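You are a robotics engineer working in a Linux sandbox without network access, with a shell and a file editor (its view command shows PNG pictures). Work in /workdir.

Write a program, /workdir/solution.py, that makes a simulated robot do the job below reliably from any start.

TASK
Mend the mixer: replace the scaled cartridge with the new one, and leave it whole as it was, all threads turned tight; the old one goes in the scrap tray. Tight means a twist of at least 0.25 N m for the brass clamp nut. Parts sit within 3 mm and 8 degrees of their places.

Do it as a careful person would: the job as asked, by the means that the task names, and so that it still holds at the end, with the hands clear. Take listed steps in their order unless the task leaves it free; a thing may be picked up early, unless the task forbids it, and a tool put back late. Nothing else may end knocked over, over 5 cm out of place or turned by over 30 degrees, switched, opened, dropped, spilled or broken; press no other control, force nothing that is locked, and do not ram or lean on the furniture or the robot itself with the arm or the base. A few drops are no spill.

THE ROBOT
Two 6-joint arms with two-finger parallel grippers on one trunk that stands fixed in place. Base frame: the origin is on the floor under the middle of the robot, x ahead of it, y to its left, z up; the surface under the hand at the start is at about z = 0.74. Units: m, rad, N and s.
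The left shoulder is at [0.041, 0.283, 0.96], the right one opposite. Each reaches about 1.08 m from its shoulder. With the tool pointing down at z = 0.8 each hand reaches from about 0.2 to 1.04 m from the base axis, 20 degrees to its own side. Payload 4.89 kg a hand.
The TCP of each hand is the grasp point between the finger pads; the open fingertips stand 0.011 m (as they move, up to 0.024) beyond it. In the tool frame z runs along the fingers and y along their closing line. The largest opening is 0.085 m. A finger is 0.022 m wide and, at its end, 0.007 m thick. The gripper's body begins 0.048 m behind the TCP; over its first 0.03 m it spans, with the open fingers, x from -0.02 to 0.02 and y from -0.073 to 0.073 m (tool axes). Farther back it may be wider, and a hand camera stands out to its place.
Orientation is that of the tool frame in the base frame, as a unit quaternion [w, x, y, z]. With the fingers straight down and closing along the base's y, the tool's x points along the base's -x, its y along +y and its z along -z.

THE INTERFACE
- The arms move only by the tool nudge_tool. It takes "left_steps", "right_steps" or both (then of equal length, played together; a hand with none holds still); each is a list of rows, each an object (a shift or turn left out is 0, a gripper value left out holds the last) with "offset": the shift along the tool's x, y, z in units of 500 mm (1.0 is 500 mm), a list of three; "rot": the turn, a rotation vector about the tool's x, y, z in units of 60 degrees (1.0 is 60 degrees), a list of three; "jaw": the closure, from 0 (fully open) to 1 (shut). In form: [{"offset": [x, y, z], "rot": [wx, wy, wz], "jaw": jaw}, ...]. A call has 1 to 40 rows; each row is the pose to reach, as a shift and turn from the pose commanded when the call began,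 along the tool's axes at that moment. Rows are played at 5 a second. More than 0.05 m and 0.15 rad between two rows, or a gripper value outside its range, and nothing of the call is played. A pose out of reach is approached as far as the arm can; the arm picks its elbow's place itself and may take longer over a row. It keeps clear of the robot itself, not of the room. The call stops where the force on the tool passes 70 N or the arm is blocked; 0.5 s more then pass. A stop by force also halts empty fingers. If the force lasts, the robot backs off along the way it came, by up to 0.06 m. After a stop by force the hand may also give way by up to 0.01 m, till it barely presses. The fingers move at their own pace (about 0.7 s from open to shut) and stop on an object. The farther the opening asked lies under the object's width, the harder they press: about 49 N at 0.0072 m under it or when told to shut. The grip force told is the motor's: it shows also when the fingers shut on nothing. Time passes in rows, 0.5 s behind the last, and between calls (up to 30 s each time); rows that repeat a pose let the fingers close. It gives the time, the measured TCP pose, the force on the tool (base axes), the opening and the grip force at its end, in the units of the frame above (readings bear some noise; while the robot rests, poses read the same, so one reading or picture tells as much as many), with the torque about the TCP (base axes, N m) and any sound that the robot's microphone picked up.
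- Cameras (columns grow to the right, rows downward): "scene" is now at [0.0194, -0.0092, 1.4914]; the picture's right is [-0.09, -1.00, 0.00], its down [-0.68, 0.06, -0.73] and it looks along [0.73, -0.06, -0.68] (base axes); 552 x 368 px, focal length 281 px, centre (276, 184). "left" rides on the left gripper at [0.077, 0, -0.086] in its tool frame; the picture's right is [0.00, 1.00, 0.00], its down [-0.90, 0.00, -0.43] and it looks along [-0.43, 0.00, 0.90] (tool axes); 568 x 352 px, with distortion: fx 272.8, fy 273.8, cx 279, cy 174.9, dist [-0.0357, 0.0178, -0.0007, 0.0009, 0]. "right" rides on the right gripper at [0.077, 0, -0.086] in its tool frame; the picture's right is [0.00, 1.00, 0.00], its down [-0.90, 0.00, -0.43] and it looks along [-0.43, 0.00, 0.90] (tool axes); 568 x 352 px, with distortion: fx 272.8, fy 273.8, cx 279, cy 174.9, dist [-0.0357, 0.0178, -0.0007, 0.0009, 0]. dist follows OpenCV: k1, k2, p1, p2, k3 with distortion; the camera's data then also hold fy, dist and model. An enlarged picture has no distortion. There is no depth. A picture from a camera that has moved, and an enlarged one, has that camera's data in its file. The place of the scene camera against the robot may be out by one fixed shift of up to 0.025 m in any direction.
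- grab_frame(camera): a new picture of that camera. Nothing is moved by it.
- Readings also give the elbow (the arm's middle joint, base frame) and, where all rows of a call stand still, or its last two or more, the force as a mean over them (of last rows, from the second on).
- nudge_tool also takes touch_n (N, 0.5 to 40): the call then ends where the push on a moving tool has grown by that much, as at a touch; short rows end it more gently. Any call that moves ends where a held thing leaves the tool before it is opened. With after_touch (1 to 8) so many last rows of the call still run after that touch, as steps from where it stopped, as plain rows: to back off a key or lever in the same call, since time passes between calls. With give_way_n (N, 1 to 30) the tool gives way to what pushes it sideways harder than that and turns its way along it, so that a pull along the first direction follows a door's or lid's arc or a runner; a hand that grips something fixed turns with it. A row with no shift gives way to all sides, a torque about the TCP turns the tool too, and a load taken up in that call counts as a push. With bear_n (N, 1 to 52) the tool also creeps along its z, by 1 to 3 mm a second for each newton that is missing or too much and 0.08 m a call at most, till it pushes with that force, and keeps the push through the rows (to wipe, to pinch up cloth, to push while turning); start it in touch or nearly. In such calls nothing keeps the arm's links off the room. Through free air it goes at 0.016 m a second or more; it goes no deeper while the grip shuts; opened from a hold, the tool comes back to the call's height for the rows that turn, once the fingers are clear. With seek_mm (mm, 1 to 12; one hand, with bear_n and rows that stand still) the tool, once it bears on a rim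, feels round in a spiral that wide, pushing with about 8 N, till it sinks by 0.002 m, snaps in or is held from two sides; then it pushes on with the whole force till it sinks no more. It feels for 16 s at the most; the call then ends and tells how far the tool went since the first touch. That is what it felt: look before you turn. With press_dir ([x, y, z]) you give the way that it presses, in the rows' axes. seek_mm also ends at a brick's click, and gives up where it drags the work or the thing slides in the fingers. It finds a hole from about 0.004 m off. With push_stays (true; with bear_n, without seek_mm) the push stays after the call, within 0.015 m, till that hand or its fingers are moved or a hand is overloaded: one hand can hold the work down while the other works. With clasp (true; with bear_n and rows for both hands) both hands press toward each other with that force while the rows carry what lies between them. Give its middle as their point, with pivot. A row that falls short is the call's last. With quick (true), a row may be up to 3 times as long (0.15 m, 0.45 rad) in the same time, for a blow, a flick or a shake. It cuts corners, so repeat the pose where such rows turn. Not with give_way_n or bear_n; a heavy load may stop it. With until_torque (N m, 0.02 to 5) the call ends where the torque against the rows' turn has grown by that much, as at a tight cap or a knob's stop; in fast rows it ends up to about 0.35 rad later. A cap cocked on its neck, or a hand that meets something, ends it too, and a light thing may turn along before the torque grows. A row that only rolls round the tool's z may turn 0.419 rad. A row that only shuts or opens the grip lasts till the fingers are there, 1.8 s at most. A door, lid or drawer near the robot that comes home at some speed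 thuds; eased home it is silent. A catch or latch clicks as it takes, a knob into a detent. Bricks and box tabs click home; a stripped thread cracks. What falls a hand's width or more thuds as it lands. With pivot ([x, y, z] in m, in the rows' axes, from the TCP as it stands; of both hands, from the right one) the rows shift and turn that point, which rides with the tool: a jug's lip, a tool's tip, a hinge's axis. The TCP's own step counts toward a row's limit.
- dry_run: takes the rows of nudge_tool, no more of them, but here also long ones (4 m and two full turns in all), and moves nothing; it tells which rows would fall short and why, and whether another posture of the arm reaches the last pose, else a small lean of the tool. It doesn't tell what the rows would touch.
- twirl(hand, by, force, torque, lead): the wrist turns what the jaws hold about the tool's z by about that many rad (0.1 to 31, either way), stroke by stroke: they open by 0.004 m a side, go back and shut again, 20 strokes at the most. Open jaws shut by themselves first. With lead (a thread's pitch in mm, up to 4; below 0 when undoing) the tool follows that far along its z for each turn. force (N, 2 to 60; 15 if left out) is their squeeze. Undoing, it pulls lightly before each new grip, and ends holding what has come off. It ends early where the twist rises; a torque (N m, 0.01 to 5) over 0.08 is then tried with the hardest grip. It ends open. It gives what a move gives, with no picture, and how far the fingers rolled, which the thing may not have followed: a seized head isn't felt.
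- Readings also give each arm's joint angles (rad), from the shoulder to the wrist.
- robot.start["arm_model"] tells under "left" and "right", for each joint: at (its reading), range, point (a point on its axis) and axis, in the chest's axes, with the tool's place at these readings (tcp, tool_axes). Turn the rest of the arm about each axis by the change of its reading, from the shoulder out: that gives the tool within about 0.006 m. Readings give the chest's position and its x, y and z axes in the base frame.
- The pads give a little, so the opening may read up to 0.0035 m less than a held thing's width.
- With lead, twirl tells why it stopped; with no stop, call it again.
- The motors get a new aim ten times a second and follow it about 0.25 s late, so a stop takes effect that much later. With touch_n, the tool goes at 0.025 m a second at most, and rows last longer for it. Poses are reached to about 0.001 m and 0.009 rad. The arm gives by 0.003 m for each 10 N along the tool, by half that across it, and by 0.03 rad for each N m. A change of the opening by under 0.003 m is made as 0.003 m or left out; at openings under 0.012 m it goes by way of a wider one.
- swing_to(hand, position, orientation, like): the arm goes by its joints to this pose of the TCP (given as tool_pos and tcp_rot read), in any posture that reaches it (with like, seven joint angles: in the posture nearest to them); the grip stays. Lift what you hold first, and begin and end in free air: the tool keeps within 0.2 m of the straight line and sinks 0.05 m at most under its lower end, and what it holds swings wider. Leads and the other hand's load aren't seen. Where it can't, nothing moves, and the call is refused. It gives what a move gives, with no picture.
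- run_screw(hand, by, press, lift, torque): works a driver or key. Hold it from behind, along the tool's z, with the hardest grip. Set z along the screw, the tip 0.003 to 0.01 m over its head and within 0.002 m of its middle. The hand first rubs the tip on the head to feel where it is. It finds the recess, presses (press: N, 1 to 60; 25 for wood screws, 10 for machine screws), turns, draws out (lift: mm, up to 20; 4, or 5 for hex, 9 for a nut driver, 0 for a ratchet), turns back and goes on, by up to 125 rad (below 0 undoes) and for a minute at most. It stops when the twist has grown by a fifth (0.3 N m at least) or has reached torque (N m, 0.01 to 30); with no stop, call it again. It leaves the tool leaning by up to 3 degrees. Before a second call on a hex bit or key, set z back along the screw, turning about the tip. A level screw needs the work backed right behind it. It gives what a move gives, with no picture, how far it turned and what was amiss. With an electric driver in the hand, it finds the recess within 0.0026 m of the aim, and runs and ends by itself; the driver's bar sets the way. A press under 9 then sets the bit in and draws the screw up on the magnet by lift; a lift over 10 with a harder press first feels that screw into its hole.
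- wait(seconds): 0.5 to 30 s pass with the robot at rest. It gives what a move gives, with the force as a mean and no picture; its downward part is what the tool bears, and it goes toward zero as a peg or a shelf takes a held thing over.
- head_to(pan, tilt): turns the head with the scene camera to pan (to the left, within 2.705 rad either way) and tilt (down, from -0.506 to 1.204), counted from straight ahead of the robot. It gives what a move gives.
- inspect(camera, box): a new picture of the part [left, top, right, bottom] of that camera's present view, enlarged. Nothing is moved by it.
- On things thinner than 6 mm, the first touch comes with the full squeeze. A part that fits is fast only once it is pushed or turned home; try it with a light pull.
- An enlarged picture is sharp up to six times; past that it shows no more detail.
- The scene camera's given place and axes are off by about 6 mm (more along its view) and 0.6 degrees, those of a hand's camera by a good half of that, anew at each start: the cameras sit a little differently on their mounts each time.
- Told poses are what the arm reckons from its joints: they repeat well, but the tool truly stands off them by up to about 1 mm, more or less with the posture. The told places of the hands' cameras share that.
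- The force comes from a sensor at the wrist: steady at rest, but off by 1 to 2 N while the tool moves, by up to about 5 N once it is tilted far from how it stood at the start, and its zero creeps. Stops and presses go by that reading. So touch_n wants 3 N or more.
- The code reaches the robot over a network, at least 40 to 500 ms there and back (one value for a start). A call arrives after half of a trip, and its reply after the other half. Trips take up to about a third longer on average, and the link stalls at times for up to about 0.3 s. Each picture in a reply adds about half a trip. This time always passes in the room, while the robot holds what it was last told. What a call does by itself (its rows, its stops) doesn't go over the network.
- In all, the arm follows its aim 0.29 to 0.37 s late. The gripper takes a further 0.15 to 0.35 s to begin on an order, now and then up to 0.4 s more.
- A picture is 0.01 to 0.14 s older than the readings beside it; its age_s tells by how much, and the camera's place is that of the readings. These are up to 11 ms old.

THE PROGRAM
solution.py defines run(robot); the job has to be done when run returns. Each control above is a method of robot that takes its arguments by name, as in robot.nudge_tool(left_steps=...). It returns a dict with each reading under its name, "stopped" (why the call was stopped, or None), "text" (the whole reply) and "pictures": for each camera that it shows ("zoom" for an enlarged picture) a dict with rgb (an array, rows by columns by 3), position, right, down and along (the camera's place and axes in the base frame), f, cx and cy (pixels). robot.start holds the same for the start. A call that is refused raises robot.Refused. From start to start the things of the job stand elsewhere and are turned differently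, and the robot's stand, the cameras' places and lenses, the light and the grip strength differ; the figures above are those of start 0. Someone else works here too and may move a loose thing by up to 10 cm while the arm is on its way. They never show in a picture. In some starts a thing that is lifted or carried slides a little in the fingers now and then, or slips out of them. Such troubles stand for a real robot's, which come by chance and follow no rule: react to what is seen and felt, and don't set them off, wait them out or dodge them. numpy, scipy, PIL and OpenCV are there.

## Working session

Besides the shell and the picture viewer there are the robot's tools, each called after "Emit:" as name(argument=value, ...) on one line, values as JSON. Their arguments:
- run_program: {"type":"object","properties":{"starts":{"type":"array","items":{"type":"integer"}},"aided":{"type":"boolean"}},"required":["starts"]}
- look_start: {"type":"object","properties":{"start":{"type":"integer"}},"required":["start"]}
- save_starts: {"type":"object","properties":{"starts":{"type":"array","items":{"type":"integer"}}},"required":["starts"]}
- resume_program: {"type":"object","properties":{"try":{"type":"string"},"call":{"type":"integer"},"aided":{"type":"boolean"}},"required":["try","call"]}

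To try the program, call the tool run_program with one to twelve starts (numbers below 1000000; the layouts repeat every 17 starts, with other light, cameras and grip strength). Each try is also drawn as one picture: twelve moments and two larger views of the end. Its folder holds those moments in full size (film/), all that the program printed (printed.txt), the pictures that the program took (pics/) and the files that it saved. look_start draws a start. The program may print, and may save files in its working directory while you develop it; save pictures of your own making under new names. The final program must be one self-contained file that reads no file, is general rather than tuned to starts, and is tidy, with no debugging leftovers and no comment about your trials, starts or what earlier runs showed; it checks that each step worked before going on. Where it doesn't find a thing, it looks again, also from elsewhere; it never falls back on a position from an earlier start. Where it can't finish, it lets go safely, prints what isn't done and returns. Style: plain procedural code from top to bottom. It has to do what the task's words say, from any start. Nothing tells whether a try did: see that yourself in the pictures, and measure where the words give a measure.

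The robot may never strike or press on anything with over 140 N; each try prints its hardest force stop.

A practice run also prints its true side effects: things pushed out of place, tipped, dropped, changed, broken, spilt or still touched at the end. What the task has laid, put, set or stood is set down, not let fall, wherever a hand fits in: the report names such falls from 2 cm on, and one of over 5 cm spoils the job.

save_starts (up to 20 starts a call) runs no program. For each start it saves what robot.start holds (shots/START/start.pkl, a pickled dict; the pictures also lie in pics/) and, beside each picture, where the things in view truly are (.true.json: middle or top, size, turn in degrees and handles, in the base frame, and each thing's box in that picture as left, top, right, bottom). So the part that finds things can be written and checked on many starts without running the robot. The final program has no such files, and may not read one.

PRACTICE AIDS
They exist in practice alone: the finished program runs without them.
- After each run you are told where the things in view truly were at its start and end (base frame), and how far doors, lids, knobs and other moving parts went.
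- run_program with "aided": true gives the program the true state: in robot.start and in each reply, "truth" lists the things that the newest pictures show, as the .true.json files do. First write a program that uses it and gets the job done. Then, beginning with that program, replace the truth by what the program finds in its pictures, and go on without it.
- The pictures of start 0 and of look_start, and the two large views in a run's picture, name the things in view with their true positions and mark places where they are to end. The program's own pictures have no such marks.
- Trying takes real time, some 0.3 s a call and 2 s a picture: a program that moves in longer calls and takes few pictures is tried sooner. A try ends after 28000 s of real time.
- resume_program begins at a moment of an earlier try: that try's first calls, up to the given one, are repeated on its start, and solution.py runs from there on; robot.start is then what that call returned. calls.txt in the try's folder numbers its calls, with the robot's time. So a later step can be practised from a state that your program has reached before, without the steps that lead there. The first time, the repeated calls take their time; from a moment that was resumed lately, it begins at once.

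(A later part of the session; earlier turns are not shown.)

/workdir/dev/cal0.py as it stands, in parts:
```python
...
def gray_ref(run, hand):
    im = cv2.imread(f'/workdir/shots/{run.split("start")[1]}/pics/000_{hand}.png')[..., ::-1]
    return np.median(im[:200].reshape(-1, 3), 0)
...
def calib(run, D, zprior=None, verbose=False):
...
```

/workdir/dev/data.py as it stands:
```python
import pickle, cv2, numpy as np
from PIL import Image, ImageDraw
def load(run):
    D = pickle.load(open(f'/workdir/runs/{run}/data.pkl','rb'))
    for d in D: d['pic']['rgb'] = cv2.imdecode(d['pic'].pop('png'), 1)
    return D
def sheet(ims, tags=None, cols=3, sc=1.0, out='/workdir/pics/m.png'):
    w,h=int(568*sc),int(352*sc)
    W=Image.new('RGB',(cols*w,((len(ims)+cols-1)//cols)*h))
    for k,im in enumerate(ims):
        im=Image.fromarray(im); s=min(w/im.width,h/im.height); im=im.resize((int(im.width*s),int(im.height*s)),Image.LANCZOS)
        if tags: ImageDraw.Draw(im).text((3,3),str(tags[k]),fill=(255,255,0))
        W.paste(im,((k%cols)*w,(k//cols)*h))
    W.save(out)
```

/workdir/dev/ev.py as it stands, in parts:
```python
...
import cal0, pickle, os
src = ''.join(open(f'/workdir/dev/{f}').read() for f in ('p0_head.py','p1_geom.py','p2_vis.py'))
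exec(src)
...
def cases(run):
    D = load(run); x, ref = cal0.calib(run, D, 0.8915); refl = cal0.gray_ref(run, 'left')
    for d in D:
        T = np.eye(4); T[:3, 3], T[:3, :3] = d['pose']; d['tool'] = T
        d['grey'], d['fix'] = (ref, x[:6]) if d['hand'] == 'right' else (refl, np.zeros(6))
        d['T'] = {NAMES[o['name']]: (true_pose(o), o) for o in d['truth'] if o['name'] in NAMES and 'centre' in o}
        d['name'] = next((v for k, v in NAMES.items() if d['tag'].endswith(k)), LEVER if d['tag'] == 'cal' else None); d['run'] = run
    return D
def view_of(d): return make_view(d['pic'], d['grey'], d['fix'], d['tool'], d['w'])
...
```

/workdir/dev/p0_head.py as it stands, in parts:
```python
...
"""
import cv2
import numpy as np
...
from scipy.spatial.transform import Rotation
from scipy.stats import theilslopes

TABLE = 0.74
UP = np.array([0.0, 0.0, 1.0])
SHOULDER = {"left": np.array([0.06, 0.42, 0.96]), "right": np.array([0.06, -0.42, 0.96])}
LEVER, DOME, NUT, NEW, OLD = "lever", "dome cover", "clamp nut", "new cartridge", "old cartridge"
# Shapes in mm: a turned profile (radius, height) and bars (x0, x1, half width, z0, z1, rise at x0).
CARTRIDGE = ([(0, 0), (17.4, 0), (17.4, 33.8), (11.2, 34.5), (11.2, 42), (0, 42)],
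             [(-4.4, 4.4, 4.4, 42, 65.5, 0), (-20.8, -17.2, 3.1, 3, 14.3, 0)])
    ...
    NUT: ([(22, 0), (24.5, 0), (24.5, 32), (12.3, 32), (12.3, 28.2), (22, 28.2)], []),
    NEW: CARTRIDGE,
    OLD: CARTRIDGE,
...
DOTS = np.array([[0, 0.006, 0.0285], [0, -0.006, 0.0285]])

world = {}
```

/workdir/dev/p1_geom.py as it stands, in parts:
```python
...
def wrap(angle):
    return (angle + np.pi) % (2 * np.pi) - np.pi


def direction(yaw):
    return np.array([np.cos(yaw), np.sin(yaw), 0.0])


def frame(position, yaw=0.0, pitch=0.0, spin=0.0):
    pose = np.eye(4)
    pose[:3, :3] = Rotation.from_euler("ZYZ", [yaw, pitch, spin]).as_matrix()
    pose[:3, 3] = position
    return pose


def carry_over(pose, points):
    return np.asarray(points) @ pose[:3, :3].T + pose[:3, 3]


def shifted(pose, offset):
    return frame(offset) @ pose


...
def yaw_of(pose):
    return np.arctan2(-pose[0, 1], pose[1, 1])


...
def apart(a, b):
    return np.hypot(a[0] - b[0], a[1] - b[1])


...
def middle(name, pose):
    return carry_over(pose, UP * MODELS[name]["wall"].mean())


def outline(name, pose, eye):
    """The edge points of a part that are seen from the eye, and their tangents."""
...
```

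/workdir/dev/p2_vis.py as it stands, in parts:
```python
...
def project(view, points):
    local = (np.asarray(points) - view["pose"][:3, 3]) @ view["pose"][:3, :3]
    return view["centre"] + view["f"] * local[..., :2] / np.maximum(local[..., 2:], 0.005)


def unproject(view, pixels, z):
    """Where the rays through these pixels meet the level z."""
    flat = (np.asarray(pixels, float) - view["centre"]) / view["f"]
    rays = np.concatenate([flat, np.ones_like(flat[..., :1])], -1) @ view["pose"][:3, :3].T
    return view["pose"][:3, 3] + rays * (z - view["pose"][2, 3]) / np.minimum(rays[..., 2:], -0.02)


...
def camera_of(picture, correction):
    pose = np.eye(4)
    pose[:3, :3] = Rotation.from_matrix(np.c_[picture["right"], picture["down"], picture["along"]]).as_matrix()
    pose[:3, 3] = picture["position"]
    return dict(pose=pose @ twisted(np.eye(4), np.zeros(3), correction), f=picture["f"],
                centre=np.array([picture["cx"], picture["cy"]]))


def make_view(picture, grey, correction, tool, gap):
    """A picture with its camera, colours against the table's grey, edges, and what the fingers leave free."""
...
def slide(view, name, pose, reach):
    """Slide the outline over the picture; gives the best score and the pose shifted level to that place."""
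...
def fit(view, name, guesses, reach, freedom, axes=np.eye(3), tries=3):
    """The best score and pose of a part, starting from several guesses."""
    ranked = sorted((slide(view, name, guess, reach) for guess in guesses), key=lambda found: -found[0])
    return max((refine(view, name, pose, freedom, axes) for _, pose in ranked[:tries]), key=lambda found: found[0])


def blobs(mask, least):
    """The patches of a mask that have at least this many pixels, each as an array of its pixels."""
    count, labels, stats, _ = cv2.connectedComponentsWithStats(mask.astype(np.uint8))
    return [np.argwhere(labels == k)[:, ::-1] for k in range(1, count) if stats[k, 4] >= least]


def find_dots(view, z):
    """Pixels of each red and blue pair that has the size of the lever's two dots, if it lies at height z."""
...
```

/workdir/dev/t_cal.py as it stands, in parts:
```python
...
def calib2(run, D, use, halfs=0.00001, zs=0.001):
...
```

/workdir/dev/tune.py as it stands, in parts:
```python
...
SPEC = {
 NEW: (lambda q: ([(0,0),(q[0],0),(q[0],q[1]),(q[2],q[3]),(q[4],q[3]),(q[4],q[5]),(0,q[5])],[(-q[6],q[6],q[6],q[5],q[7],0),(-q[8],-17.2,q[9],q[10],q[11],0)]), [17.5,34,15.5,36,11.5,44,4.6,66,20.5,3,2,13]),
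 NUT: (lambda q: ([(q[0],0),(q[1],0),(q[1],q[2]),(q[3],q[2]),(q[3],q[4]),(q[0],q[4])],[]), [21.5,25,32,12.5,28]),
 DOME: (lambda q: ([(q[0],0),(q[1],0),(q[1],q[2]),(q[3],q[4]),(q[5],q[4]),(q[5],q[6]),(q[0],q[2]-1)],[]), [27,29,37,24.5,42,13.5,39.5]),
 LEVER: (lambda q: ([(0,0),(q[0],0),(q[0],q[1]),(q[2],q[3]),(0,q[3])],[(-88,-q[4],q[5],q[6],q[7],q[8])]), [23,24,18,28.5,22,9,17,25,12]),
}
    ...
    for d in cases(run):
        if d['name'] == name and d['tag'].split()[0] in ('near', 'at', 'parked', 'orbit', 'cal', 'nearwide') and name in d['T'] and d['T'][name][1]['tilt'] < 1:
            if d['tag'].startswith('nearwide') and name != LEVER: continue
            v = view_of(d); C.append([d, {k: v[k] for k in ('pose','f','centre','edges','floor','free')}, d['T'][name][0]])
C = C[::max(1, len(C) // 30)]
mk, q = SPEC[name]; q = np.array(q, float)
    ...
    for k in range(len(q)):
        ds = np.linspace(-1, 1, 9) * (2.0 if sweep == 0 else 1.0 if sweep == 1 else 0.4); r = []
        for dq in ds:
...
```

View /workdir/pics/m.png

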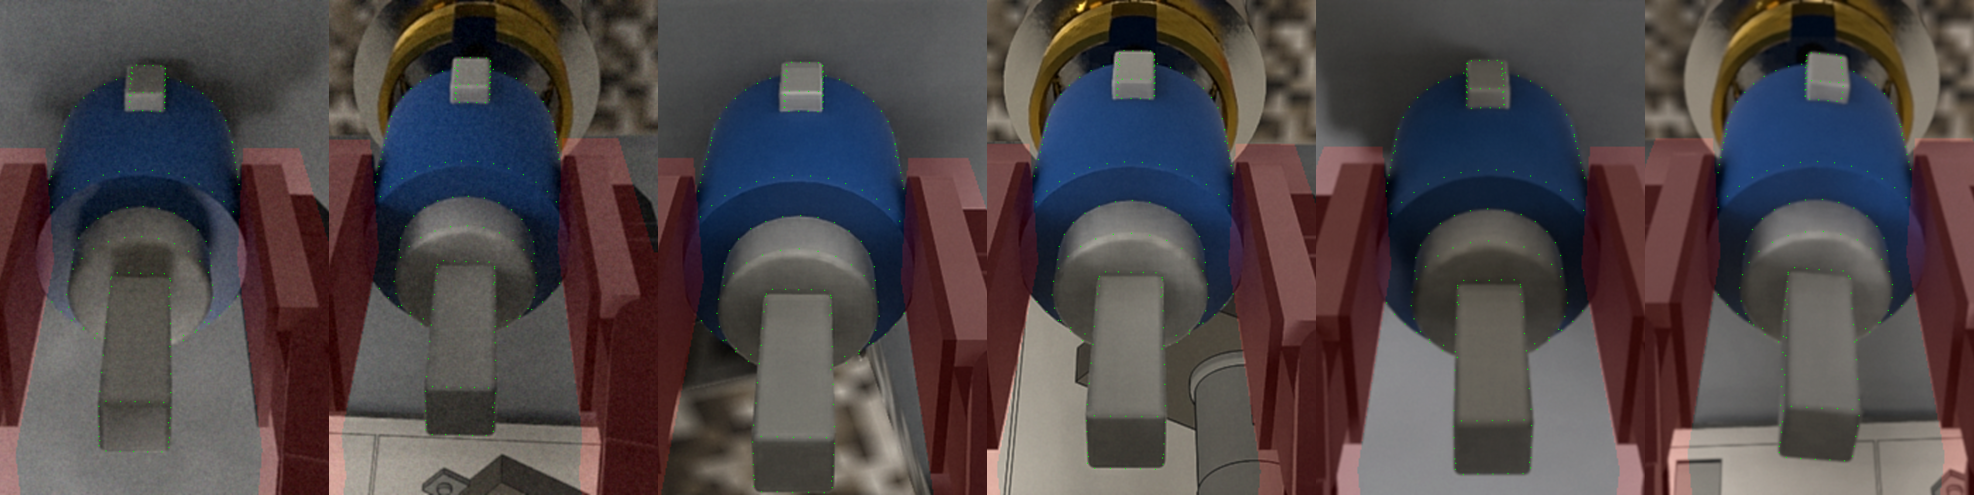

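```bash
cd /workdir/dev; python - <<'E'
from t_cal import *
X={run: calib2(run, cases(run), use=1) for run in cal0.RUNS}
pickle.dump(X,open('calx.pkl','wb'))
s=open('ev.py').read()
s=s.replace("x, ref = cal0.calib(run, D, 0.8915)","x = pickle.load(open('/workdir/dev/calx.pkl','rb'))[run]; ref = cal0.gray_ref(run, 'right')")
open('ev.py','w').write(s)
s=open('tune.py').read()
s=s.replace("('near', 'at', 'parked', 'orbit', 'cal', 'nearwide')","('near', 'at', 'parked', 'held', 'lifted', 'carried', 'nearwide')").replace("['tilt'] < 1:","['tilt'] < 1 and d['hand'] == 'right':")
s=s.replace("""([(0,0),(q[0],0),(q[0],q[1]),(q[2],q[3]),(q[4],q[3]),(q[4],q[5]),(0,q[5])],[(-q[6],q[6],q[6],q[5],q[7],0),(-q[8],-17.2,q[9],q[10],q[11],0)]), [17.5,34,15.5,36,11.5,44,4.6,66,20.5,3,2,13])""","""([(0,0),(q[0],0),(q[0],q[1]),(q[2],q[1]),(q[2],q[3]),(0,q[3])],[(-q[4],q[4],q[4],q[3],q[5],0),(-q[6],-17.2,q[7],q[8],q[9],0)]), [17.4,35,11.2,42,4.4,65.7,20.8,3.5,3,14.5])""")
s=s.replace("[21.5,25,32,12.5,28]","[22,24.5,32,12.3,28.2]").replace("[27,29,37,24.5,42,13.5,39.5]","[26.8,28.5,36,24.5,42,13.4,39.4]").replace("[23,24,18,28.5,22,9,17,25,12]","[23,23.7,18,28.1,20,8,17.5,25.2,11.3]")
s=s.replace("(2.0 if sweep == 0 else 1.0 if sweep == 1 else 0.4)","(1.2 if sweep == 0 else 0.6 if sweep == 1 else 0.4)").replace("len(C) // 30","len(C) // 45")
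open('tune.py','w').write(s)
E
export OMP_NUM_THREADS=1; (python tune.py new > /tmp/a1; python tune.py nut > /tmp/a2) & (python tune.py dome > /tmp/a3; python tune.py lever > /tmp/a4); wait; tail -qn2 /tmp/a[1-4]
```

```text
start1   cam [-1.44  1.93  5.22] [ 0.68  0.31 -0.  ] M [ 0.15 -0.32 -0.01] yaw -0.22 half 6.004 cost 19.4
start7   cam [-0.49  1.56 -5.26] [ 0.42 -0.25 -0.04] M [-0.18  0.   -0.64] yaw -0.04 half 5.995 cost 7.6
start3   cam [-0.66  1.03  0.59] [0.11 0.03 0.03] M [ 0.09 -0.08 -0.75] yaw 0.08 half 6.003 cost 2.8
start4   cam [0.73 2.84 5.66] [-0.07 -0.06 -0.06] M [ 0.13 -0.01 -0.17] yaw -0.12 half 5.997 cost 4.8
start5   cam [-1.73 -6.5   1.07] [ 0.01  0.21 -0.05] M [ 0.49 -1.22 -0.15] yaw -0.09 half 5.999 cost 7.2
start8   cam [ 4.06  0.28 -0.5 ] [ 0.21  0.27 -0.25] M [-0.24  0.4  -1.16] yaw -0.09 half 6.002 cost 12.3
start9   cam [-1.42  4.46  0.86] [ 0.39 -0.33  0.1 ] M [ 0.01 -0.16 -0.16] yaw -0.08 half 5.999 cost 8.1
start10  cam [1.89 5.91 2.96] [0.94 0.26 0.13] M [ 0.32 -0.3  -1.  ] yaw -0.16 half 6.004 cost 17.0
start11  cam [2.33 3.86 4.26] [0.62 0.26 0.14] M [ 0.75  0.17 -0.58] yaw 0.10 half 6.009 cost 14.7
start12  cam [2.81 1.29 8.84] [ 0.56  0.16 -0.04] M [-0.16 -0.24 -0.02] yaw -0.02 half 6.003 cost 8.8
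41 [ 0.68  0.16 -0.02  0.02] [0.05 0.44 0.49 0.07] [17.1, 34.95, 11.1, 41.95, 4.4, 65.5, 20.8, 3.5, 3.25, 14.75]
new cartridge [17.1, 34.55, 11.0, 42.15, 4.4, 65.5, 20.8, 3.5, 3.55, 14.85]
54 [ 0.71 -0.18 -0.01 -0.03] [0.05 0.56 0.43 0.14] [22.25, 24.35, 32.25, 12.3, 28.2]
clamp nut [22.25, 24.35, 32.25, 12.3, 28.3]
43 [ 0.56 -0.59  0.08 -0.01] [0.05 0.43 0.44 0.12] [26.65, 28.65, 35.9, 24.6, 42.0, 13.3, 39.4]
dome cover [26.65, 28.65, 35.7, 24.7, 42.0, 13.3, 39.3]
51 [ 0.62  0.01 -0.02 -0.02] [0.08 0.54 0.37 0.06] [23.0, 22.95, 17.7, 28.3, 20.0, 8.0, 16.95, 25.2, 10.4]
lever [23.0, 22.85, 17.7, 28.3, 20.0, 8.0, 17.05, 25.3, 10.2]
```

```bash
cd /workdir/dev; python - <<'E'
s=open('p0_head.py').read()
a=s.index('CARTRIDGE = ('); b=s.index('    NEW: CARTRIDGE')
s=s[:a]+'''CARTRIDGE = ([(0, 0), (17.1, 0), (17.1, 35), (11, 35), (11, 42), (0, 42)],
             [(-4.4, 4.4, 4.4, 42, 65.5, 0), (-20.8, -17, 3.5, 3.5, 14.8, 0)])
SHAPES = {
    LEVER: ([(0, 0), (23, 0), (23, 22.9), (17.7, 28.3), (0, 28.3)], [(-88, -20, 8, 17, 25.3, 10.3)]),
    DOME: ([(26.6, 0), (28.6, 0), (28.6, 35.2), (24.6, 41.4), (13.3, 41.4), (13.3, 38.7), (26.6, 34.5)], []),
    NUT: ([(22.2, 0), (24.4, 0), (24.4, 32), (12.3, 32), (12.3, 28), (22.2, 28)], []),
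'''+s[b:].replace('0.0285','0.0282')
open('p0_head.py','w').write(s)
E
cat > t_acc.py <<'E'
from ev import *
E={}
for run in cal0.RUNS:
    for d in cases(run):
        name=d['name']; k=d['tag'].split()[0]
        if name in d['T'] and d['hand']=='right' and d['T'][name][1]['tilt']<3 and k!='cal':
            Tt=d['T'][name][0]; tool=d['tool']; hand=k in ('held','carried','lifted','over')
            fr=np.array([.002,.001,.002,.005,.05,.1]) if hand else np.array([.004,.004,.0003,.002,.002,.1]) if k not in ('on','in') else np.array([.001,.001,.004,.02,.02,.1])
            s,T=fit(view_of(d),name,[Tt],0.005,fr,tool[:3,:3])
            E.setdefault((name,'hand' if hand else k),[]).append([*(middle(name,T)-middle(name,Tt))@tool[:3,:3]*1e3,np.degrees((tool[:3,:3].T@T[:3,2])[0]),np.degrees(wrap(yaw_of(T)-yaw_of(Tt))),s])
for k,e in sorted(E.items()): print(str(k).ljust(32),len(e),np.mean(e,0),np.std(e,0)[:5],'min %.2f'%np.min(e,0)[5])
E
python t_acc.py
```

```text
('clamp nut', 'at')              9 [-0.1  -0.05  0.06 -0.02 -0.    0.69] [0.38 0.4  0.14 0.21 0.35] min 0.57
('clamp nut', 'hand')            36 [ 0.32  0.03 -0.52 -0.94 -0.02  0.76] [0.47 0.38 0.59 0.26 0.15] min 0.65
('clamp nut', 'in')              7 [ 1.32  0.09 -0.74 -2.01  0.    0.57] [0.43 0.55 0.34 0.18 0.07] min 0.54
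('clamp nut', 'near')            9 [ 0.32 -0.13 -0.04  0.05  0.2   0.68] [0.46 0.5  0.09 0.11 0.15] min 0.61
('clamp nut', 'nearwide')        9 [ 0.65 -0.24 -0.03  0.07  0.06  0.79] [0.44 0.48 0.05 0.11 0.05] min 0.72
('clamp nut', 'on')              10 [ 1.39 -0.14 -1.07 -1.94 -0.    0.59] [0.32 0.47 0.4  0.22 0.27] min 0.56
('clamp nut', 'parked')          10 [ 0.49 -0.14 -0.03 -0.17 -0.02  0.68] [0.59 0.55 0.07 0.21 0.21] min 0.60
('clamp nut', 'wide')            9 [ 1.35 -0.44  0.04 -0.08  0.    0.85] [0.42 0.63 0.01 0.08 0.02] min 0.79
('dome cover', 'at')             8 [ 0.42  0.19 -0.11 -0.1   0.03  0.54] [0.36 0.49 0.06 0.16 0.14] min 0.46
('dome cover', 'hand')           29 [ 0.71  0.07 -0.83  0.04  0.02  0.55] [0.37 0.38 0.46 0.37 0.21] min 0.45
('dome cover', 'in')             5 [ 0.68  0.2  -0.98  0.21 -0.02  0.52] [0.52 0.23 0.46 0.77 0.07] min 0.45
('dome cover', 'near')           8 [ 0.55  0.1  -0.17  0.1  -0.09  0.54] [0.38 0.48 0.09 0.11 0.25] min 0.44
('dome cover', 'nearwide')       8 [ 0.51  0.08 -0.04  0.12 -0.03  0.6 ] [0.45 0.5  0.04 0.11 0.15] min 0.49
('dome cover', 'on')             10 [ 0.61 -0.19 -1.25  0.4   0.01  0.51] [0.36 0.43 0.35 0.68 0.05] min 0.43
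('dome cover', 'parked')         10 [ 0.67  0.08 -0.19 -0.13 -0.1   0.55] [0.4  0.46 0.1  0.12 0.18] min 0.46
('dome cover', 'wide')           8 [ 1.08 -0.07  0.   -0.09  0.01  0.58] [0.52 0.56 0.01 0.2  0.04] min 0.50
('lever', 'at')                  5 [-0.21  0.07 -0.01 -0.07  0.2   0.63] [0.49 0.29 0.07 0.19 0.31] min 0.54
('lever', 'hand')                35 [-0.67 -0.02  0.44  0.42  0.02  0.6 ] [0.59 0.45 0.52 0.42 0.76] min 0.45
('lever', 'in')                  5 [ 0.28  0.13  0.27  0.06 -0.1   0.62] [0.38 0.14 0.29 0.11 0.52] min 0.54
('lever', 'near')                5 [ 0.01  0.16 -0.02  0.12 -0.6   0.66] [0.53 0.27 0.06 0.14 0.7 ] min 0.56
('lever', 'nearwide')            5 [ 0.15  0.04 -0.01  0.11 -0.14  0.58] [0.61 0.28 0.02 0.14 0.73] min 0.50
('lever', 'parked')              10 [ 0.15 -0.03 -0.02 -0.09 -0.2   0.7 ] [0.39 0.43 0.04 0.13 0.48] min 0.58
('lever', 'wide')                5 [ 0.3  -0.04  0.01 -0.02  0.63  0.61] [0.64 0.15 0.   0.09 0.3 ] min 0.53
('new cartridge', 'at')          10 [ 0.15 -0.02 -0.08  0.07 -0.19  0.67] [0.38 0.43 0.08 0.14 0.44] min 0.60
('new cartridge', 'hand')        29 [-0.11  0.1   0.15 -0.44 -0.08  0.68] [0.5  0.51 0.52 0.4  0.51] min 0.55
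('new cartridge', 'in')          8 [ 0.77  0.26 -1.18 -0.21  0.68  0.57] [0.59 0.48 0.25 0.57 0.35] min 0.51
('new cartridge', 'near')        11 [ 0.04 -0.28 -0.07 -0.09 -0.16  0.71] [0.62 0.55 0.02 0.17 0.64] min 0.63
('new cartridge', 'nearwide')    11 [ 0.14 -0.33 -0.   -0.08 -0.46  0.76] [0.53 0.47 0.02 0.16 1.09] min 0.70
('new cartridge', 'orbit')       30 [ 0.36  0.06 -0.06 -0.08 -0.1   0.69] [0.5  0.42 0.03 0.19 0.65] min 0.60
('new cartridge', 'wide')        10 [ 0.67 -0.3   0.01  0.14 -0.04  0.72] [0.47 0.45 0.   0.11 0.97] min 0.68
```

```bash
cd /workdir/dev; python - <<'E'
s=open('p0_head.py').read()
s=s.replace("(28.6, 35.2), (24.6, 41.4), (13.3, 41.4), (13.3, 38.7), (26.6, 34.5)","(28.6, 35.8), (24.7, 42), (13.4, 42), (13.4, 39.3), (26.6, 35)")
s=s.replace("from scipy.stats import theilslopes\n","")
s=s.replace("world = {}\n",'''# Width between the fingers, height of the grip over the underside, and height of the underside on the mixer.
WIDTH = {LEVER: 0.046, DOME: 0.058, NUT: 0.051, NEW: 0.035, OLD: 0.035}
GRIP = {LEVER: 0.0235, DOME: 0.027, NUT: 0.024, NEW: 0.044, OLD: 0.045}
SEAT = {LEVER: 0.123, DOME: 0.080, NUT: 0.085, NEW: 0.078, OLD: 0.078}
HOVER = 0.182       # height of the hand over the mixer's foot where a held part clears the stem
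PITCH = 0.002       # of the nut's thread
STROKE = 4.2        # turn of the wrist for each grip on the nut
TIGHT = 0.5         # twist for the nut, N m
OPEN = 0.085

world = {}


class Setback(Exception):
    """A step went wrong in a way that another attempt may mend."""


class GiveUp(Exception):
    """The job can't be finished."""
''')
open('p0_head.py','w').write(s)
E
cat > p3_plan.py <<'E'

# ---------------------------------------------------------------- reach and room

def hand_frame(position, yaw, tilt=0.0):
    """Fingers down and the camera behind them as seen along yaw; tilt swings the fingertips forward."""
    return frame(position, yaw, np.pi - tilt)


def tilt_of(tool):
    return np.arctan2(tool[:3, 2] @ direction(yaw_of(tool)), -tool[2, 2])


def backed(tool, distance):
    return shifted(tool, -distance * tool[:3, 2])


def heading(hand, tool):
    """The direction of the arm's plane; the wrist rolls almost half a turn either way from it."""
    x, y, _ = backed(tool, 0.242)[:3, 3] - SHOULDER[hand]
    return np.arctan2(y, x) + np.sign(SHOULDER[hand][1]) * np.arcsin(min(0.1333 / np.hypot(x, y), 1))


def wrist_points(hand, tool):
    """The crossings of the three wrist joints, from the tool toward the forearm."""
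    across = direction(heading(hand, tool) + np.pi / 2)
    link = np.cross(tool[:3, 2], across)
    outer = backed(tool, 0.242)[:3, 3]
    inner = outer - 0.0997 * link / np.linalg.norm(link)
    return np.array([outer, inner, inner + np.sign(SHOULDER[hand][1]) * 0.1333 * across])


def reaches(hand, tool, spare=0.0005):
    outer, inner, forearm = wrist_points(hand, tool)
    rolled = np.arccos(np.clip(tool[:3, 0] @ (inner - outer) / 0.0997, -1, 1))
    return rolled < 3.0 and 0.25 < apart(forearm, SHOULDER[hand]) and \
        np.linalg.norm(forearm - SHOULDER[hand]) < 0.8169 - spare


def hand_spheres(gap):
    """The gripper and its camera as spheres (x, y, z, radius) in the tool frame."""
    tip = np.interp(gap, [0.03, 0.06, OPEN], [0.023, 0.02, 0.012]) - 0.004
    spheres = [(0, 0, -0.07, 0.024), (0, 0, -0.115, 0.042), (0, 0, -0.17, 0.045)]
    for side in (-1, 1):
        spheres += [(x, side * (gap / 2 + 0.004), z, 0.004) for x in (-0.007, 0, 0.007) for z in (tip, 0.004, -0.01)]
        spheres += [(0, side * (gap / 2 + 0.012), -0.03, 0.013), (0, side * (gap / 4 + 0.033), -0.06, 0.02),
                    (0.077, side * 0.015, -0.1, 0.022)]
    return np.array(spheres)


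def part_blocks(name, pose):
    """A part as blocks: (pose of the middle, half sizes, whether it is round)."""
    model = MODELS[name]
    blocks = [(pose @ frame(UP * model["height"] / 2), [WIDTH[name] / 2, 0, model["height"] / 2], True)]
    for x0, x1, half, z0, z1, rise in model["bars"]:
        slope = np.arctan2(rise, x1 - x0)
        blocks.append((pose @ frame([(x0 + x1) / 2, 0, (z0 + z1 + rise) / 2], 0, slope),
                       [(x1 - x0) / 2, half, (z1 - z0) / 2], False))
    return blocks


def room_blocks():
    blocks = list(world["fixtures"].values())
    for name, pose in world["places"].items():
        blocks += part_blocks(name, pose)
    return blocks


def distances(points, blocks):
    """Distance of each point from the nearest block."""
    nearest = np.full(len(points), 1.0)
    for pose, half, is_round in blocks:
        local = abs((points - pose[:3, 3]) @ pose[:3, :3])
        over = np.c_[np.hypot(local[:, 0], local[:, 1]) - half[0], local[:, 2] - half[2]] if is_round else local - half
        nearest = np.minimum(nearest, np.linalg.norm(np.maximum(over, 0), axis=1) + np.minimum(over.max(1), 0))
    return nearest


def clearance(hand, tools, gap, load=None):
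    """How far the hand stays from the things on the table, and above the table, along these poses."""
    spheres = hand_spheres(gap)
    if load is not None:
        name, grasp = load
        spheres = np.r_[spheres, np.pad(carry_over(grasp, MODELS[name]["points"][::4]), [(0, 0), (0, 1)])]
    points = np.vstack([np.r_[carry_over(tool, spheres[:, :3]), wrist_points(hand, tool)] for tool in tools])
    radii = np.tile(np.r_[spheres[:, 3], 0.065, 0.065, 0.065], len(tools))
    return (distances(points, room_blocks()) - radii).min(), (points[:, 2] - radii).min() - TABLE


def line(hand, start, goal, step):
    """Tool poses along a straight line; the wrist goes round the way that its range allows."""
    yaws = [heading(hand, tool) + wrap(yaw_of(tool) - heading(hand, tool)) for tool in (start, goal)]
    first, last = np.r_[start[:3, 3], yaws[0], tilt_of(start)], np.r_[goal[:3, 3], yaws[1], tilt_of(goal)]
    change = last - first
    count = int(max(np.linalg.norm(change[:3]) / step, (np.linalg.norm(change[3:]) + 0.02) / 0.12)) + 1
    return [hand_frame(p[:3], p[3], p[4]) for p in np.linspace(first, last, count + 1)[1:]]


def route(hand, start, goal, gap, load):
    """Way points up, across and down that keep clear of everything, or None."""
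    ends = clearance(hand, [start, goal], gap, load)[0]
    above = 0.075 if apart(start[:3, 3], goal[:3, 3]) > 0.03 else 0.01
    for margin in (0.02, 0.005):
        for level in np.arange(TABLE + 0.04, TABLE + 0.42, 0.01):
            a, b = (shifted(tool, UP * max(level - tool[2, 3], 0)) for tool in (start, goal))
            across = [a] + line(hand, a, b, 0.015)
            aside, height = clearance(hand, across, gap, load)
            if aside < margin or height < above:
                continue
            upright = line(hand, start, a, 0.015) + line(hand, b, goal, 0.015)
            if all(reaches(hand, tool) for tool in across[1:] + upright[-1:]) and \
                    clearance(hand, upright, gap, load)[0] > min(ends, 0.005) - 0.002:
                return [a, b, goal]
    return None

E
cat > p4_motion.py <<'E'

# ---------------------------------------------------------------- moving

def tool_pose(hand):
    w, x, y, z = world["reading"][hand + "_tcp_rot"]
    pose = frame(world["reading"][hand + "_tool_pos"])
    pose[:3, :3] = Rotation.from_quat([x, y, z, w]).as_matrix()
    return pose


def opening(hand):
    return world["reading"][hand + "_grip_width"]


def lifting_force(hand):
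    """The upward force on the tool, against its reading in free air."""
    return world["reading"][hand + "_contact_force"][2] - world["rest_force"]


def play(hand, steps, gap=None, **options):
    """Play poses given in the tool's present frame; tells whether a touch or a torque ended them."""
    rows = [{"offset": (step[:3, 3] / 0.5).tolist(),
             "rot": (Rotation.from_matrix(step[:3, :3]).as_rotvec() * 3 / np.pi).tolist()} for step in steps]
    if gap is not None:
        for row in rows:
            row["jaw"] = float(np.clip(1 - gap / OPEN, 0, 1))
    reply = world["reading"] = world["robot"].nudge_tool(**{hand + "_steps": rows}, **options)
    for text in reply["text"].splitlines():
        if text.startswith("heard"):
            world["sounds"] += re.findall("snap|pop", text)
    stopped = reply["stopped"] or ""
    if world["load"] and ("left the tool" in stopped or opening(hand) < WIDTH[world["load"][0]] - 0.008):
        name, grasp = world["load"]
        world["load"], world["lost_at"][name] = None, (tool_pose(hand) @ grasp)[:3, 3]
        raise Setback(f"the {name} slipped out of the fingers")
    if stopped and "asked" not in stopped:
        raise Setback(stopped)
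    return bool(stopped)


def move(hand, goal, step=0.03, gap=None, **options):
    """Go straight to a pose; tells whether a touch ended the move."""
    while True:
        start = tool_pose(hand)
        poses = line(hand, start, goal, step)
        turning = abs(wrap(yaw_of(poses[0]) - yaw_of(start))) * len(poses) > 2.2
        batch = poses[:min(len(poses) // 2 + 1, 20) if turning else 40]
        touched = play(hand, [np.linalg.inv(start) @ pose for pose in batch], gap, **options)
        if touched or len(batch) == len(poses):
            return touched


def settle(hand, goal):
    """Take out what is left of the error after a long move."""
    for _ in range(2):
        error = np.linalg.inv(tool_pose(hand)) @ goal
        if np.linalg.norm(error[:3, 3]) > 0.0005 or Rotation.from_matrix(error[:3, :3]).magnitude() > 0.008:
            move(hand, goal)


def travel(hand, goal, gap=None):
    """Go to a pose in free air by a way that is clear."""
    if world["busy"] != hand:
        rest(world["busy"])
        world["busy"] = hand
    points = route(hand, tool_pose(hand), goal, max(opening(hand), gap or 0), world["load"])
    if points is None:
        raise Setback(f"there is no clear way for the {hand} hand")
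    for point in points:
        if not np.allclose(point, tool_pose(hand), atol=0.002):
            move(hand, point, 0.022 if world["load"] else 0.04, gap)
    world["rest_force"] = world["reading"][hand + "_contact_force"][2]


def rest(hand):
    travel(hand, hand_frame([0.5, SHOULDER[hand][1], TABLE + 0.3], 0), OPEN)


def nudge(hand, rise):
    """A small step up or down from the commanded pose, with time for the force to settle."""
    play(hand, [frame(tool_pose(hand)[2, :3] * rise)] * 3)


def close_on(hand, name, pose):
    """Grip a part that has this pose, and check its width."""
    play(hand, [np.eye(4)], 0.0)
    if abs(opening(hand) - WIDTH[name]) > 0.0045:
        play(hand, [np.eye(4)], WIDTH[name] + 0.02)
        raise Setback(f"the fingers missed the {name}")
    grasp = np.linalg.inv(tool_pose(hand)) @ pose
    world["load"] = name, shifted(grasp, [0, -middle(name, grasp)[1], 0])
    world["places"].pop(name, None)


def let_go(hand, wider=0.02):
    name, grasp = world["load"]
    world["load"], world["places"][name] = None, tool_pose(hand) @ grasp
    play(hand, [np.eye(4)], WIDTH[name] + wider)


def held_pose(hand):
    return tool_pose(hand) @ world["load"][1]


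def tool_for(pose, grasp):
    """The tool pose that puts a held part at this pose."""
    tool = pose @ np.linalg.inv(grasp)
    tool = hand_frame(tool[:3, 3], yaw_of(tool), tilt_of(tool))
    return shifted(tool, pose[:3, 3] - (tool @ grasp)[:3, 3])


def feel_down(hand, depth):
    """Lower the hand until it touches; tells whether it did."""
    world["rest_force"] = world["reading"][hand + "_contact_force"][2]
    return move(hand, shifted(tool_pose(hand), -UP * depth), 0.0025, touch_n=4)


def push_down(hand, limit):
    """Push in small steps until a snap is heard or the force is reached, then ease off."""
    heard = len(world["sounds"])
    for _ in range(16):
        if lifting_force(hand) > limit or "snap" in world["sounds"][heard:]:
            break
        nudge(hand, -0.003)
    for _ in range(4):
        if lifting_force(hand) > 4:
            nudge(hand, min(lifting_force(hand) * 0.0004, 0.008))

E
cat > p5_find.py <<'E'

# ---------------------------------------------------------------- finding things

def look(hand, point=None, half=0.05):
    """A picture from a hand's camera: the whole view, or enlarged around a point."""
    camera = world["cameras"][hand]
    tool = tool_pose(hand)
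    size = camera["size"]
    box = np.r_[0, 0, size]
    if point is not None:
        lens = dict(camera["lens"], pose=tool @ camera["mount"])
        depth = (point - lens["pose"][:3, 3]) @ lens["pose"][:3, 2]
        extent = size * np.clip(half * lens["f"] / max(depth, 0.02) / size[1], 1 / 12, 1 / 2)
        centre = np.clip(project(lens, point), extent, size - extent)
        box = np.r_[centre - extent, centre + extent]
    picture = world["robot"].inspect(camera=hand, box=np.round(box).astype(int).tolist())["pictures"]["zoom"]
    return dict(make_view(picture, camera["grey"], camera["correction"], tool, opening(hand)), picture=picture)


def aim(hand, point, distance, tilt, yaw=None):
    """A tool pose from which the camera sees the point, this far away, clear of the fingers."""
    if yaw is None:
        yaw = heading(hand, hand_frame(point, 0))
    tool = hand_frame(np.zeros(3), yaw, tilt)
    return shifted(tool, point - carry_over(tool @ world["cameras"][hand]["mount"], np.array([0, -0.08, 1]) * distance))


def on_mixer(height, turn=0.0):
    return world["mixer"] @ frame(UP * height, turn)


def note_mixer(lever):
    """Take the mixer's place from that of its lever."""
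    mixer = world["mixer"] = frame(lever[:3, 3] - UP * SEAT[LEVER], yaw_of(lever))
    world["fixtures"].update(plinth=(mixer @ frame(UP * 0.01), [0.047, 0.062, 0.011], False),
                             tabs=(mixer, [0.012, 0.082, 0.006], False),
                             body=(mixer @ frame(UP * 0.04), [0.03, 0, 0.04], True),
                             collar=(mixer @ frame(UP * 0.08), [0.0215, 0, 0.014], True),
                             spout=(mixer @ frame([-0.062, 0, 0.055]), [0.065, 0.016, 0.02], False))
    for name in (LEVER, DOME, NUT, OLD):
        world["places"][name] = on_mixer(SEAT[name])


def lever_from_dots(view, dots):
    red, blue = unproject(view, dots, TABLE + SEAT[LEVER] + DOTS[0, 2])
    return frame((red + blue) / 2 - UP * DOTS[0, 2], np.arctan2(blue[0] - red[0], red[1] - blue[1]))


def find_mixer(hand):
    """Search the table tile by tile for the lever, by its two dots and its outline."""
    z = TABLE + SEAT[LEVER] + DOTS[0, 2]
    for x, y in ((0.58, -0.1), (0.5, -0.3), (0.45, 0.05), (0.7, -0.2)):
        travel(hand, hand_frame([x, y, TABLE + 0.36], 0, 0.15), OPEN)
        wide = look(hand)
        size = world["cameras"][hand]["size"]
        for tile in sorted(itertools.product((0.5, 0.28, 0.72), (0.42, 0.17, 0.67)), key=lambda t: abs(t[0] - 0.5)):
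            view = look(hand, unproject(wide, size * tile, z), 0.065)
            for dots in find_dots(view, z):
                lever = lever_from_dots(view, dots)
                if fit(view, LEVER, [lever], 0.003, np.array([0.003, 0.003, 0.005, 0.02, 0.02, 0.1]))[0] > 0.38:
                    return note_mixer(lever)
    raise GiveUp("the mixer isn't to be seen")


def find_leaflet(view):
    """Note the standing leaflet behind the mixer as an obstacle, from the straight front edge of its white face."""
    white = (view["light"] > 0.2) & (abs(view["red"]) < 0.15) & (view["free"] > 0)
    white = cv2.morphologyEx(white.astype(np.uint8), cv2.MORPH_OPEN, np.ones((3, 3)))
    x, y, _ = carry_over(np.linalg.inv(world["mixer"]), unproject(view, np.argwhere(white)[:, ::-1], TABLE)).T
    lanes = np.arange(-0.45, 0.45, 0.01)
    front = np.array([np.min(x[(abs(y - lane) < 0.005) & (x > 0.04)], initial=9) for lane in lanes])
    slope, offset = max(itertools.product(np.arange(-0.4, 0.4, 0.01), np.arange(0.04, 0.3, 0.004)),
                        key=lambda edge: np.exp(-((front - edge[0] * lanes - edge[1]) / 0.005) ** 2).sum())
    along = lanes[abs(front - slope * lanes - offset) < 0.007]
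    if len(along) >= 12:
        centre = (along.min() + along.max()) / 2
        foot = world["mixer"] @ frame([offset + slope * centre, centre, 0], -np.arctan(slope), 0.38)
        world["fixtures"]["leaflet"] = foot @ frame([0.05, 0, 0.15]), [0.053, max(np.ptp(along) / 2, 0.23), 0.15], False


def find_tray(view):
    """Note the red tray's place, if it is seen whole."""
    for blob in blobs((view["red"] > 0.6) & (view["blue"] < -0.4), 300):
        rim = unproject(view, blob, TABLE + 0.018)[:, :2]
        centre, sides, angle = cv2.minAreaRect(rim.astype(np.float32))
        if np.allclose(sorted(sides), [0.1, 0.132], atol=0.02):
            world["fixtures"]["tray"] = frame([*centre, TABLE + 0.011], np.radians(angle)), [*np.divide(sides, 2), 0.012], False
            return True
    return False


def calibrate(hand):
    """Find the lever's exact place and the camera's error on its mount from several views of the dots."""
    sights = []
    for tilt, back, roll in ((0.4, 0.12, 0), (0.5, 0.07, 0), (0, 0.028, -1.5), (0, 0.028, 1.5), (0, 0.028, None),
                             (0, -0.002, None)):
        top = on_mixer(SEAT[LEVER] + DOTS[0, 2])
        yaw = yaw_of(top) if roll is None else heading(hand, hand_frame(top[:3, 3], 0)) + roll
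        goal = backed(hand_frame(top[:3, 3], yaw, tilt), back)
        move(hand, goal) if back < 0.03 and sights[-1][2] < 0.001 else travel(hand, goal)
        view = look(hand, top[:3, 3], 0.03 + back / 10)
        for dots in find_dots(view, top[2, 3])[:1]:
            sights.append((view["picture"], dots, 0.0005 if tilt else 0.00015))
        if len(sights) < 2:
            if not sights:
                raise Setback("the lever's dots aren't where they were seen")
            note_mixer(lever_from_dots(view, sights[0][1]))
            continue

        def misfit(guess):
            terms = [guess[:3] / 0.004, guess[3:6] / 0.007, [(guess[8] - TABLE - SEAT[LEVER]) / 0.0015]]
            points = carry_over(frame(guess[6:9], guess[9]), DOTS)
            for picture, dots, tolerance in sights:
                lens = camera_of(picture, guess[:6])
                error = (project(lens, points) - dots) / lens["f"] * np.linalg.norm(lens["pose"][:3, 3] - points[0])
                terms += [error.mean(0) / tolerance, (error[0] - error[1]) / 0.00002]
            return np.concatenate(terms)

        lever = on_mixer(SEAT[LEVER])
        solution = least_squares(misfit, np.r_[np.zeros(6), lever[:3, 3], yaw_of(lever)], x_scale=0.001)
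        world["cameras"][hand]["correction"] = solution.x[:6]
        note_mixer(frame(solution.x[6:9], solution.x[9]))
    if len(sights) < 5 or solution.cost > 150:
        raise Setback("the views of the lever don't agree")


def has_its_colour(view, name, pose):
    """Only the new cartridge is blue, and only the nut is brass."""
    model = MODELS[name]
    rim = model["points"][np.hypot(*model["points"][:, :2].T) > model["radius"] - 1e-4]
    body = np.zeros(view["free"].shape, np.uint8)
    hull = cv2.convexHull(project(view, carry_over(pose, rim[np.hypot(*rim[:, :2].T) < model["radius"] + 1e-4])).astype(np.int32))
    tint = view["blue"][(cv2.fillConvexPoly(body, hull, 1) > 0) & (view["free"] > 0)]
    return len(tint) > 0 and (np.mean(tint > 0.4) > 0.25) == (name == NEW) and (np.mean(tint < -0.8) > 0.3) == (name == NUT)


def resting_poses(name, place, count):
    """The ways in which a part can rest at a place: upright, upside down and on its side, in several directions."""
    model = MODELS[name]
    yaws = np.linspace(0, 2 * np.pi, count, endpoint=False)
    if name == LEVER:
        ways = [(yaw, pitch, spin) for yaw in yaws for pitch, spin in ((0, 0), (np.pi + 0.1, 0), (np.pi / 2, 1.75),
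                                                                       (np.pi / 2, -1.75))]
    elif name in (DOME, NUT):
        ways = [(0, 0, 0), (0, np.pi, 0)] + [(yaw, np.pi / 2, 0) for yaw in yaws]
    else:
        ways = [(yaw / 4, 0, 0) for yaw in yaws[::4]] + [(yaw, np.pi / 2, 0.7) for yaw in yaws]
    poses = []
    for way in ways:
        pose = frame(np.zeros(3), *way)
        poses.append(shifted(pose, place - np.r_[middle(name, pose)[:2], carry_over(pose, model["points"])[:, 2].min()]))
    return poses


def ground(point):
    """The point of the table, or of the mixer's plinth, under a point."""
    foot = np.r_[point[:2], TABLE + 0.01]
    return foot + UP * (0.01 if distances(foot[None], [world["fixtures"]["plinth"]])[0] < 0 else -0.01)


def examine(hand, name, pose, any_way=False):
    """Look closely at where a part should lie; its score and pose there."""
    view = look(hand, middle(name, pose), 0.085 if name == LEVER else 0.055)
    guesses = [pose @ frame(np.zeros(3), spin) for spin in ((0, -0.4, 0.4, 0.8) if name in (NEW, OLD) else (0,))]
    if any_way:
        guesses += resting_poses(name, ground(middle(name, pose)), 24)
    freedom = np.array([0.01, 0.01, 0.003, 0.06, 0.06, 0.3])
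    score, pose = fit(view, name, guesses, 0.015, freedom, tries=10 if any_way else 4)
    return score * has_its_colour(view, name, pose), pose, view


def candidates(view, name):
    """The most likely poses of a part in a wide picture."""
    if name == NEW:
        hints = view["blue"] > 0.4
    elif name == NUT:
        hints = (view["blue"] < -0.8) & (view["red"] < 0.6)
    else:
        hints = np.linalg.norm(view["ridges"], axis=2) > 0.75
    points = unproject(view, np.argwhere(hints & (view["free"] > 0))[:, ::-1], TABLE + 0.02)
    cells, counts = np.unique(np.round(points[:, :2] / 0.035), axis=0, return_counts=True)
    places = np.c_[cells * 0.035, np.full(len(cells), TABLE + 0.02)][counts > 12]
    others = [block for key, block in world["fixtures"].items() if key in ("leaflet", "body")]
    others += [block for other, pose in world["places"].items() for block in part_blocks(other, pose)]
    places = places[(distances(places, others) > 0) & (np.linalg.norm(places - world["mixer"][:3, 3], axis=1) < 0.7)]
    found = []
    for place in places:
        score, pose = max((slide(view, name, guess, 0.02) for guess in resting_poses(name, ground(place), 12)),
                          key=lambda match: match[0])
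        if has_its_colour(view, name, pose) and distances(middle(name, pose)[None], others)[0] > 0.012:
            found.append((score, pose))
    best = []
    for score, pose in sorted(found, key=lambda match: -match[0]):
        if score > 0.15 and all(apart(middle(name, pose), middle(name, other)) > 0.03 for other in best):
            best.append(pose)
    return best[:3]


def spot_in_view(hand, name, view):
    """Note the part's place, if it is to be found in this wide view."""
    found = [examine(hand, name, pose, True) for pose in candidates(view, name)]
    score, pose, _ = max(found, key=lambda match: match[0], default=(0, None, None))
    if score > FOUND[name]:
        world["places"][name] = pose
    return score > FOUND[name]


def search(name):
    """Look for a part from above where it was last, then from other sides and all over the table."""
    world["places"].pop(name, None)
    last = np.r_[world["lost_at"].get(name, world["mixer"][:3, 3])[:2], TABLE]
    grid = [carry_over(world["mixer"], [x, y, 0]) for x in (-0.22, 0.08) for y in (-0.42, -0.14, 0.14, 0.42)]
    sights = [(last, turn) for turn in (0, 1.3, -1.3)] + [(point, 0) for point in sorted(grid, key=lambda p: apart(p, last))]
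    for point, turn in sights:
        options = [(hand, aim(hand, point, 0.34, tilt, heading(hand, hand_frame(point, 0)) + turn))
                   for hand in sorted(SHOULDER, key=lambda hand: apart(SHOULDER[hand], point) - 0.25 * (hand == "right"))
                   for tilt in (-0.15, 0, 0.2)]
        for hand, tool in options:
            if reaches(hand, tool, 0.01) and clearance(hand, [tool], OPEN)[0] > 0.02:
                travel(hand, tool, OPEN)
                if spot_in_view(hand, name, look(hand)):
                    return
                break
    raise GiveUp(f"the {name} isn't to be found")


def measure_grasp(hand):
    """See how the part really sits in the fingers."""
    name, grasp = world["load"]
    tool = tool_pose(hand)
    view = look(hand, middle(name, tool @ grasp), 0.05)
    spins = (0, -0.15, 0.15, -0.3, 0.3) if len(MODELS[name]["bars"]) else (0,)
    guesses = [tool @ frame([0, 0, sunk], 0, tilt) @ grasp @ frame(np.zeros(3), spin)
               for sunk in (0, 0.007) for tilt in (0, -0.15, 0.15, -0.3, 0.3) for spin in spins]
    score, pose = fit(view, name, guesses, 0.008, np.array([0.003, 0.001, 0.003, 0.01, 0.08, 0.1]), tool[:3, :3], 6)
    if score > 0.3:
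        world["load"] = name, np.linalg.inv(tool) @ pose
    return score > 0.3


def measure_on_mixer(hand, name):
    """From above the mixer: the score of a part near its seat, and its pose against that seat."""
    seat = on_mixer(SEAT[name])
    view = look(hand, middle(name, seat), 0.045)
    guesses = [shifted(seat, UP * rise) for rise in (0, 0.004, 0.008, 0.013, 0.02)]
    score, pose = fit(view, name, guesses, 0.001, np.array([0.0005, 0.0005, 0.005, 0.02, 0.02, 0.1]), tries=5)
    return score * has_its_colour(view, name, pose), np.linalg.inv(seat) @ pose

E
sed -i 's/^import cv2$/import itertools\nimport re\n\nimport cv2/' p0_head.py; sed -i 's/^OPEN = 0.085/OPEN = 0.085\nFOUND = {LEVER: 0.42, DOME: 0.38, NUT: 0.42, NEW: 0.42, OLD: 0.38}      # least score of an outline that counts as seen/' p0_head.py
grep -h "heard\|stopped in row" ../runs/016_start12/printed.txt | sort | uniq -c | sort -rn | cut -c1-330 | head -20; cat ../runs/016_start12/calls.txt | head -5
```

```text
      2       > heard: pop
      1 stopped in row 7 (right hand): the held thing left the tool; the commanded pose is now the measured one
      1 [60.4] go r [ 0.4906 -0.25    0.7668] yaw=0.0 tilt=0.0 F=[0.6, -0.5, 0.2] Tz=0.02 w=0.0584 stopped in row 10 (right hand): the force on the tool changed by as much as was asked; the commanded pose now lies on th
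      1 [36.8] go r [ 0.7507 -0.38    0.764 ] yaw=0.0 tilt=0.1 F=[0.8, 0.0, 0.1] Tz=0.01 w=0.046 stopped in row 11 (right hand): the force on the tool changed by as much as was asked; the commanded pose now lies on th
      1 [230.5] go r [ 0.661  -0.1682  0.9158] yaw=44.5 tilt=0.1 F=[0.2, -0.3, -0.2] Tz=-0.01 w=0.0032 stopped in row 7 (right hand): the held thing left the tool; the commanded pose is now the measured one
      1 [200.3] go r [0.75   0.0096 0.8732] yaw=-0.2 tilt=0.1 F=[1.3, -0.5, -0.9] Tz=-0.01 w=0.0348 stopped in row 7 (right hand): the force on the tool changed by as much as was asked; the commanded pose now lies on the
      1 [161.9] go l [0.7414 0.2623 0.7885] yaw=-21.3 tilt=17.2 F=[-0.4, 0.6, 0.6] Tz=0.0 w=0.0345 stopped in row 8 (left hand): the force on the tool changed by as much as was asked; the commanded pose now lies on the 
      1 [136.8] go r [ 0.6205 -0.2496  0.7632] yaw=0.1 tilt=-0.0 F=[0.4, -0.7, 0.3] Tz=0.01 w=0.0508 stopped in row 11 (right hand): the force on the tool changed by as much as was asked; the commanded pose now lies on th
      1       > heard: thud
1 2.3 s nudge_tool
2 2.5 s inspect
3 2.8 s inspect
4 4.1 s nudge_tool
5 4.3 s inspect
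```

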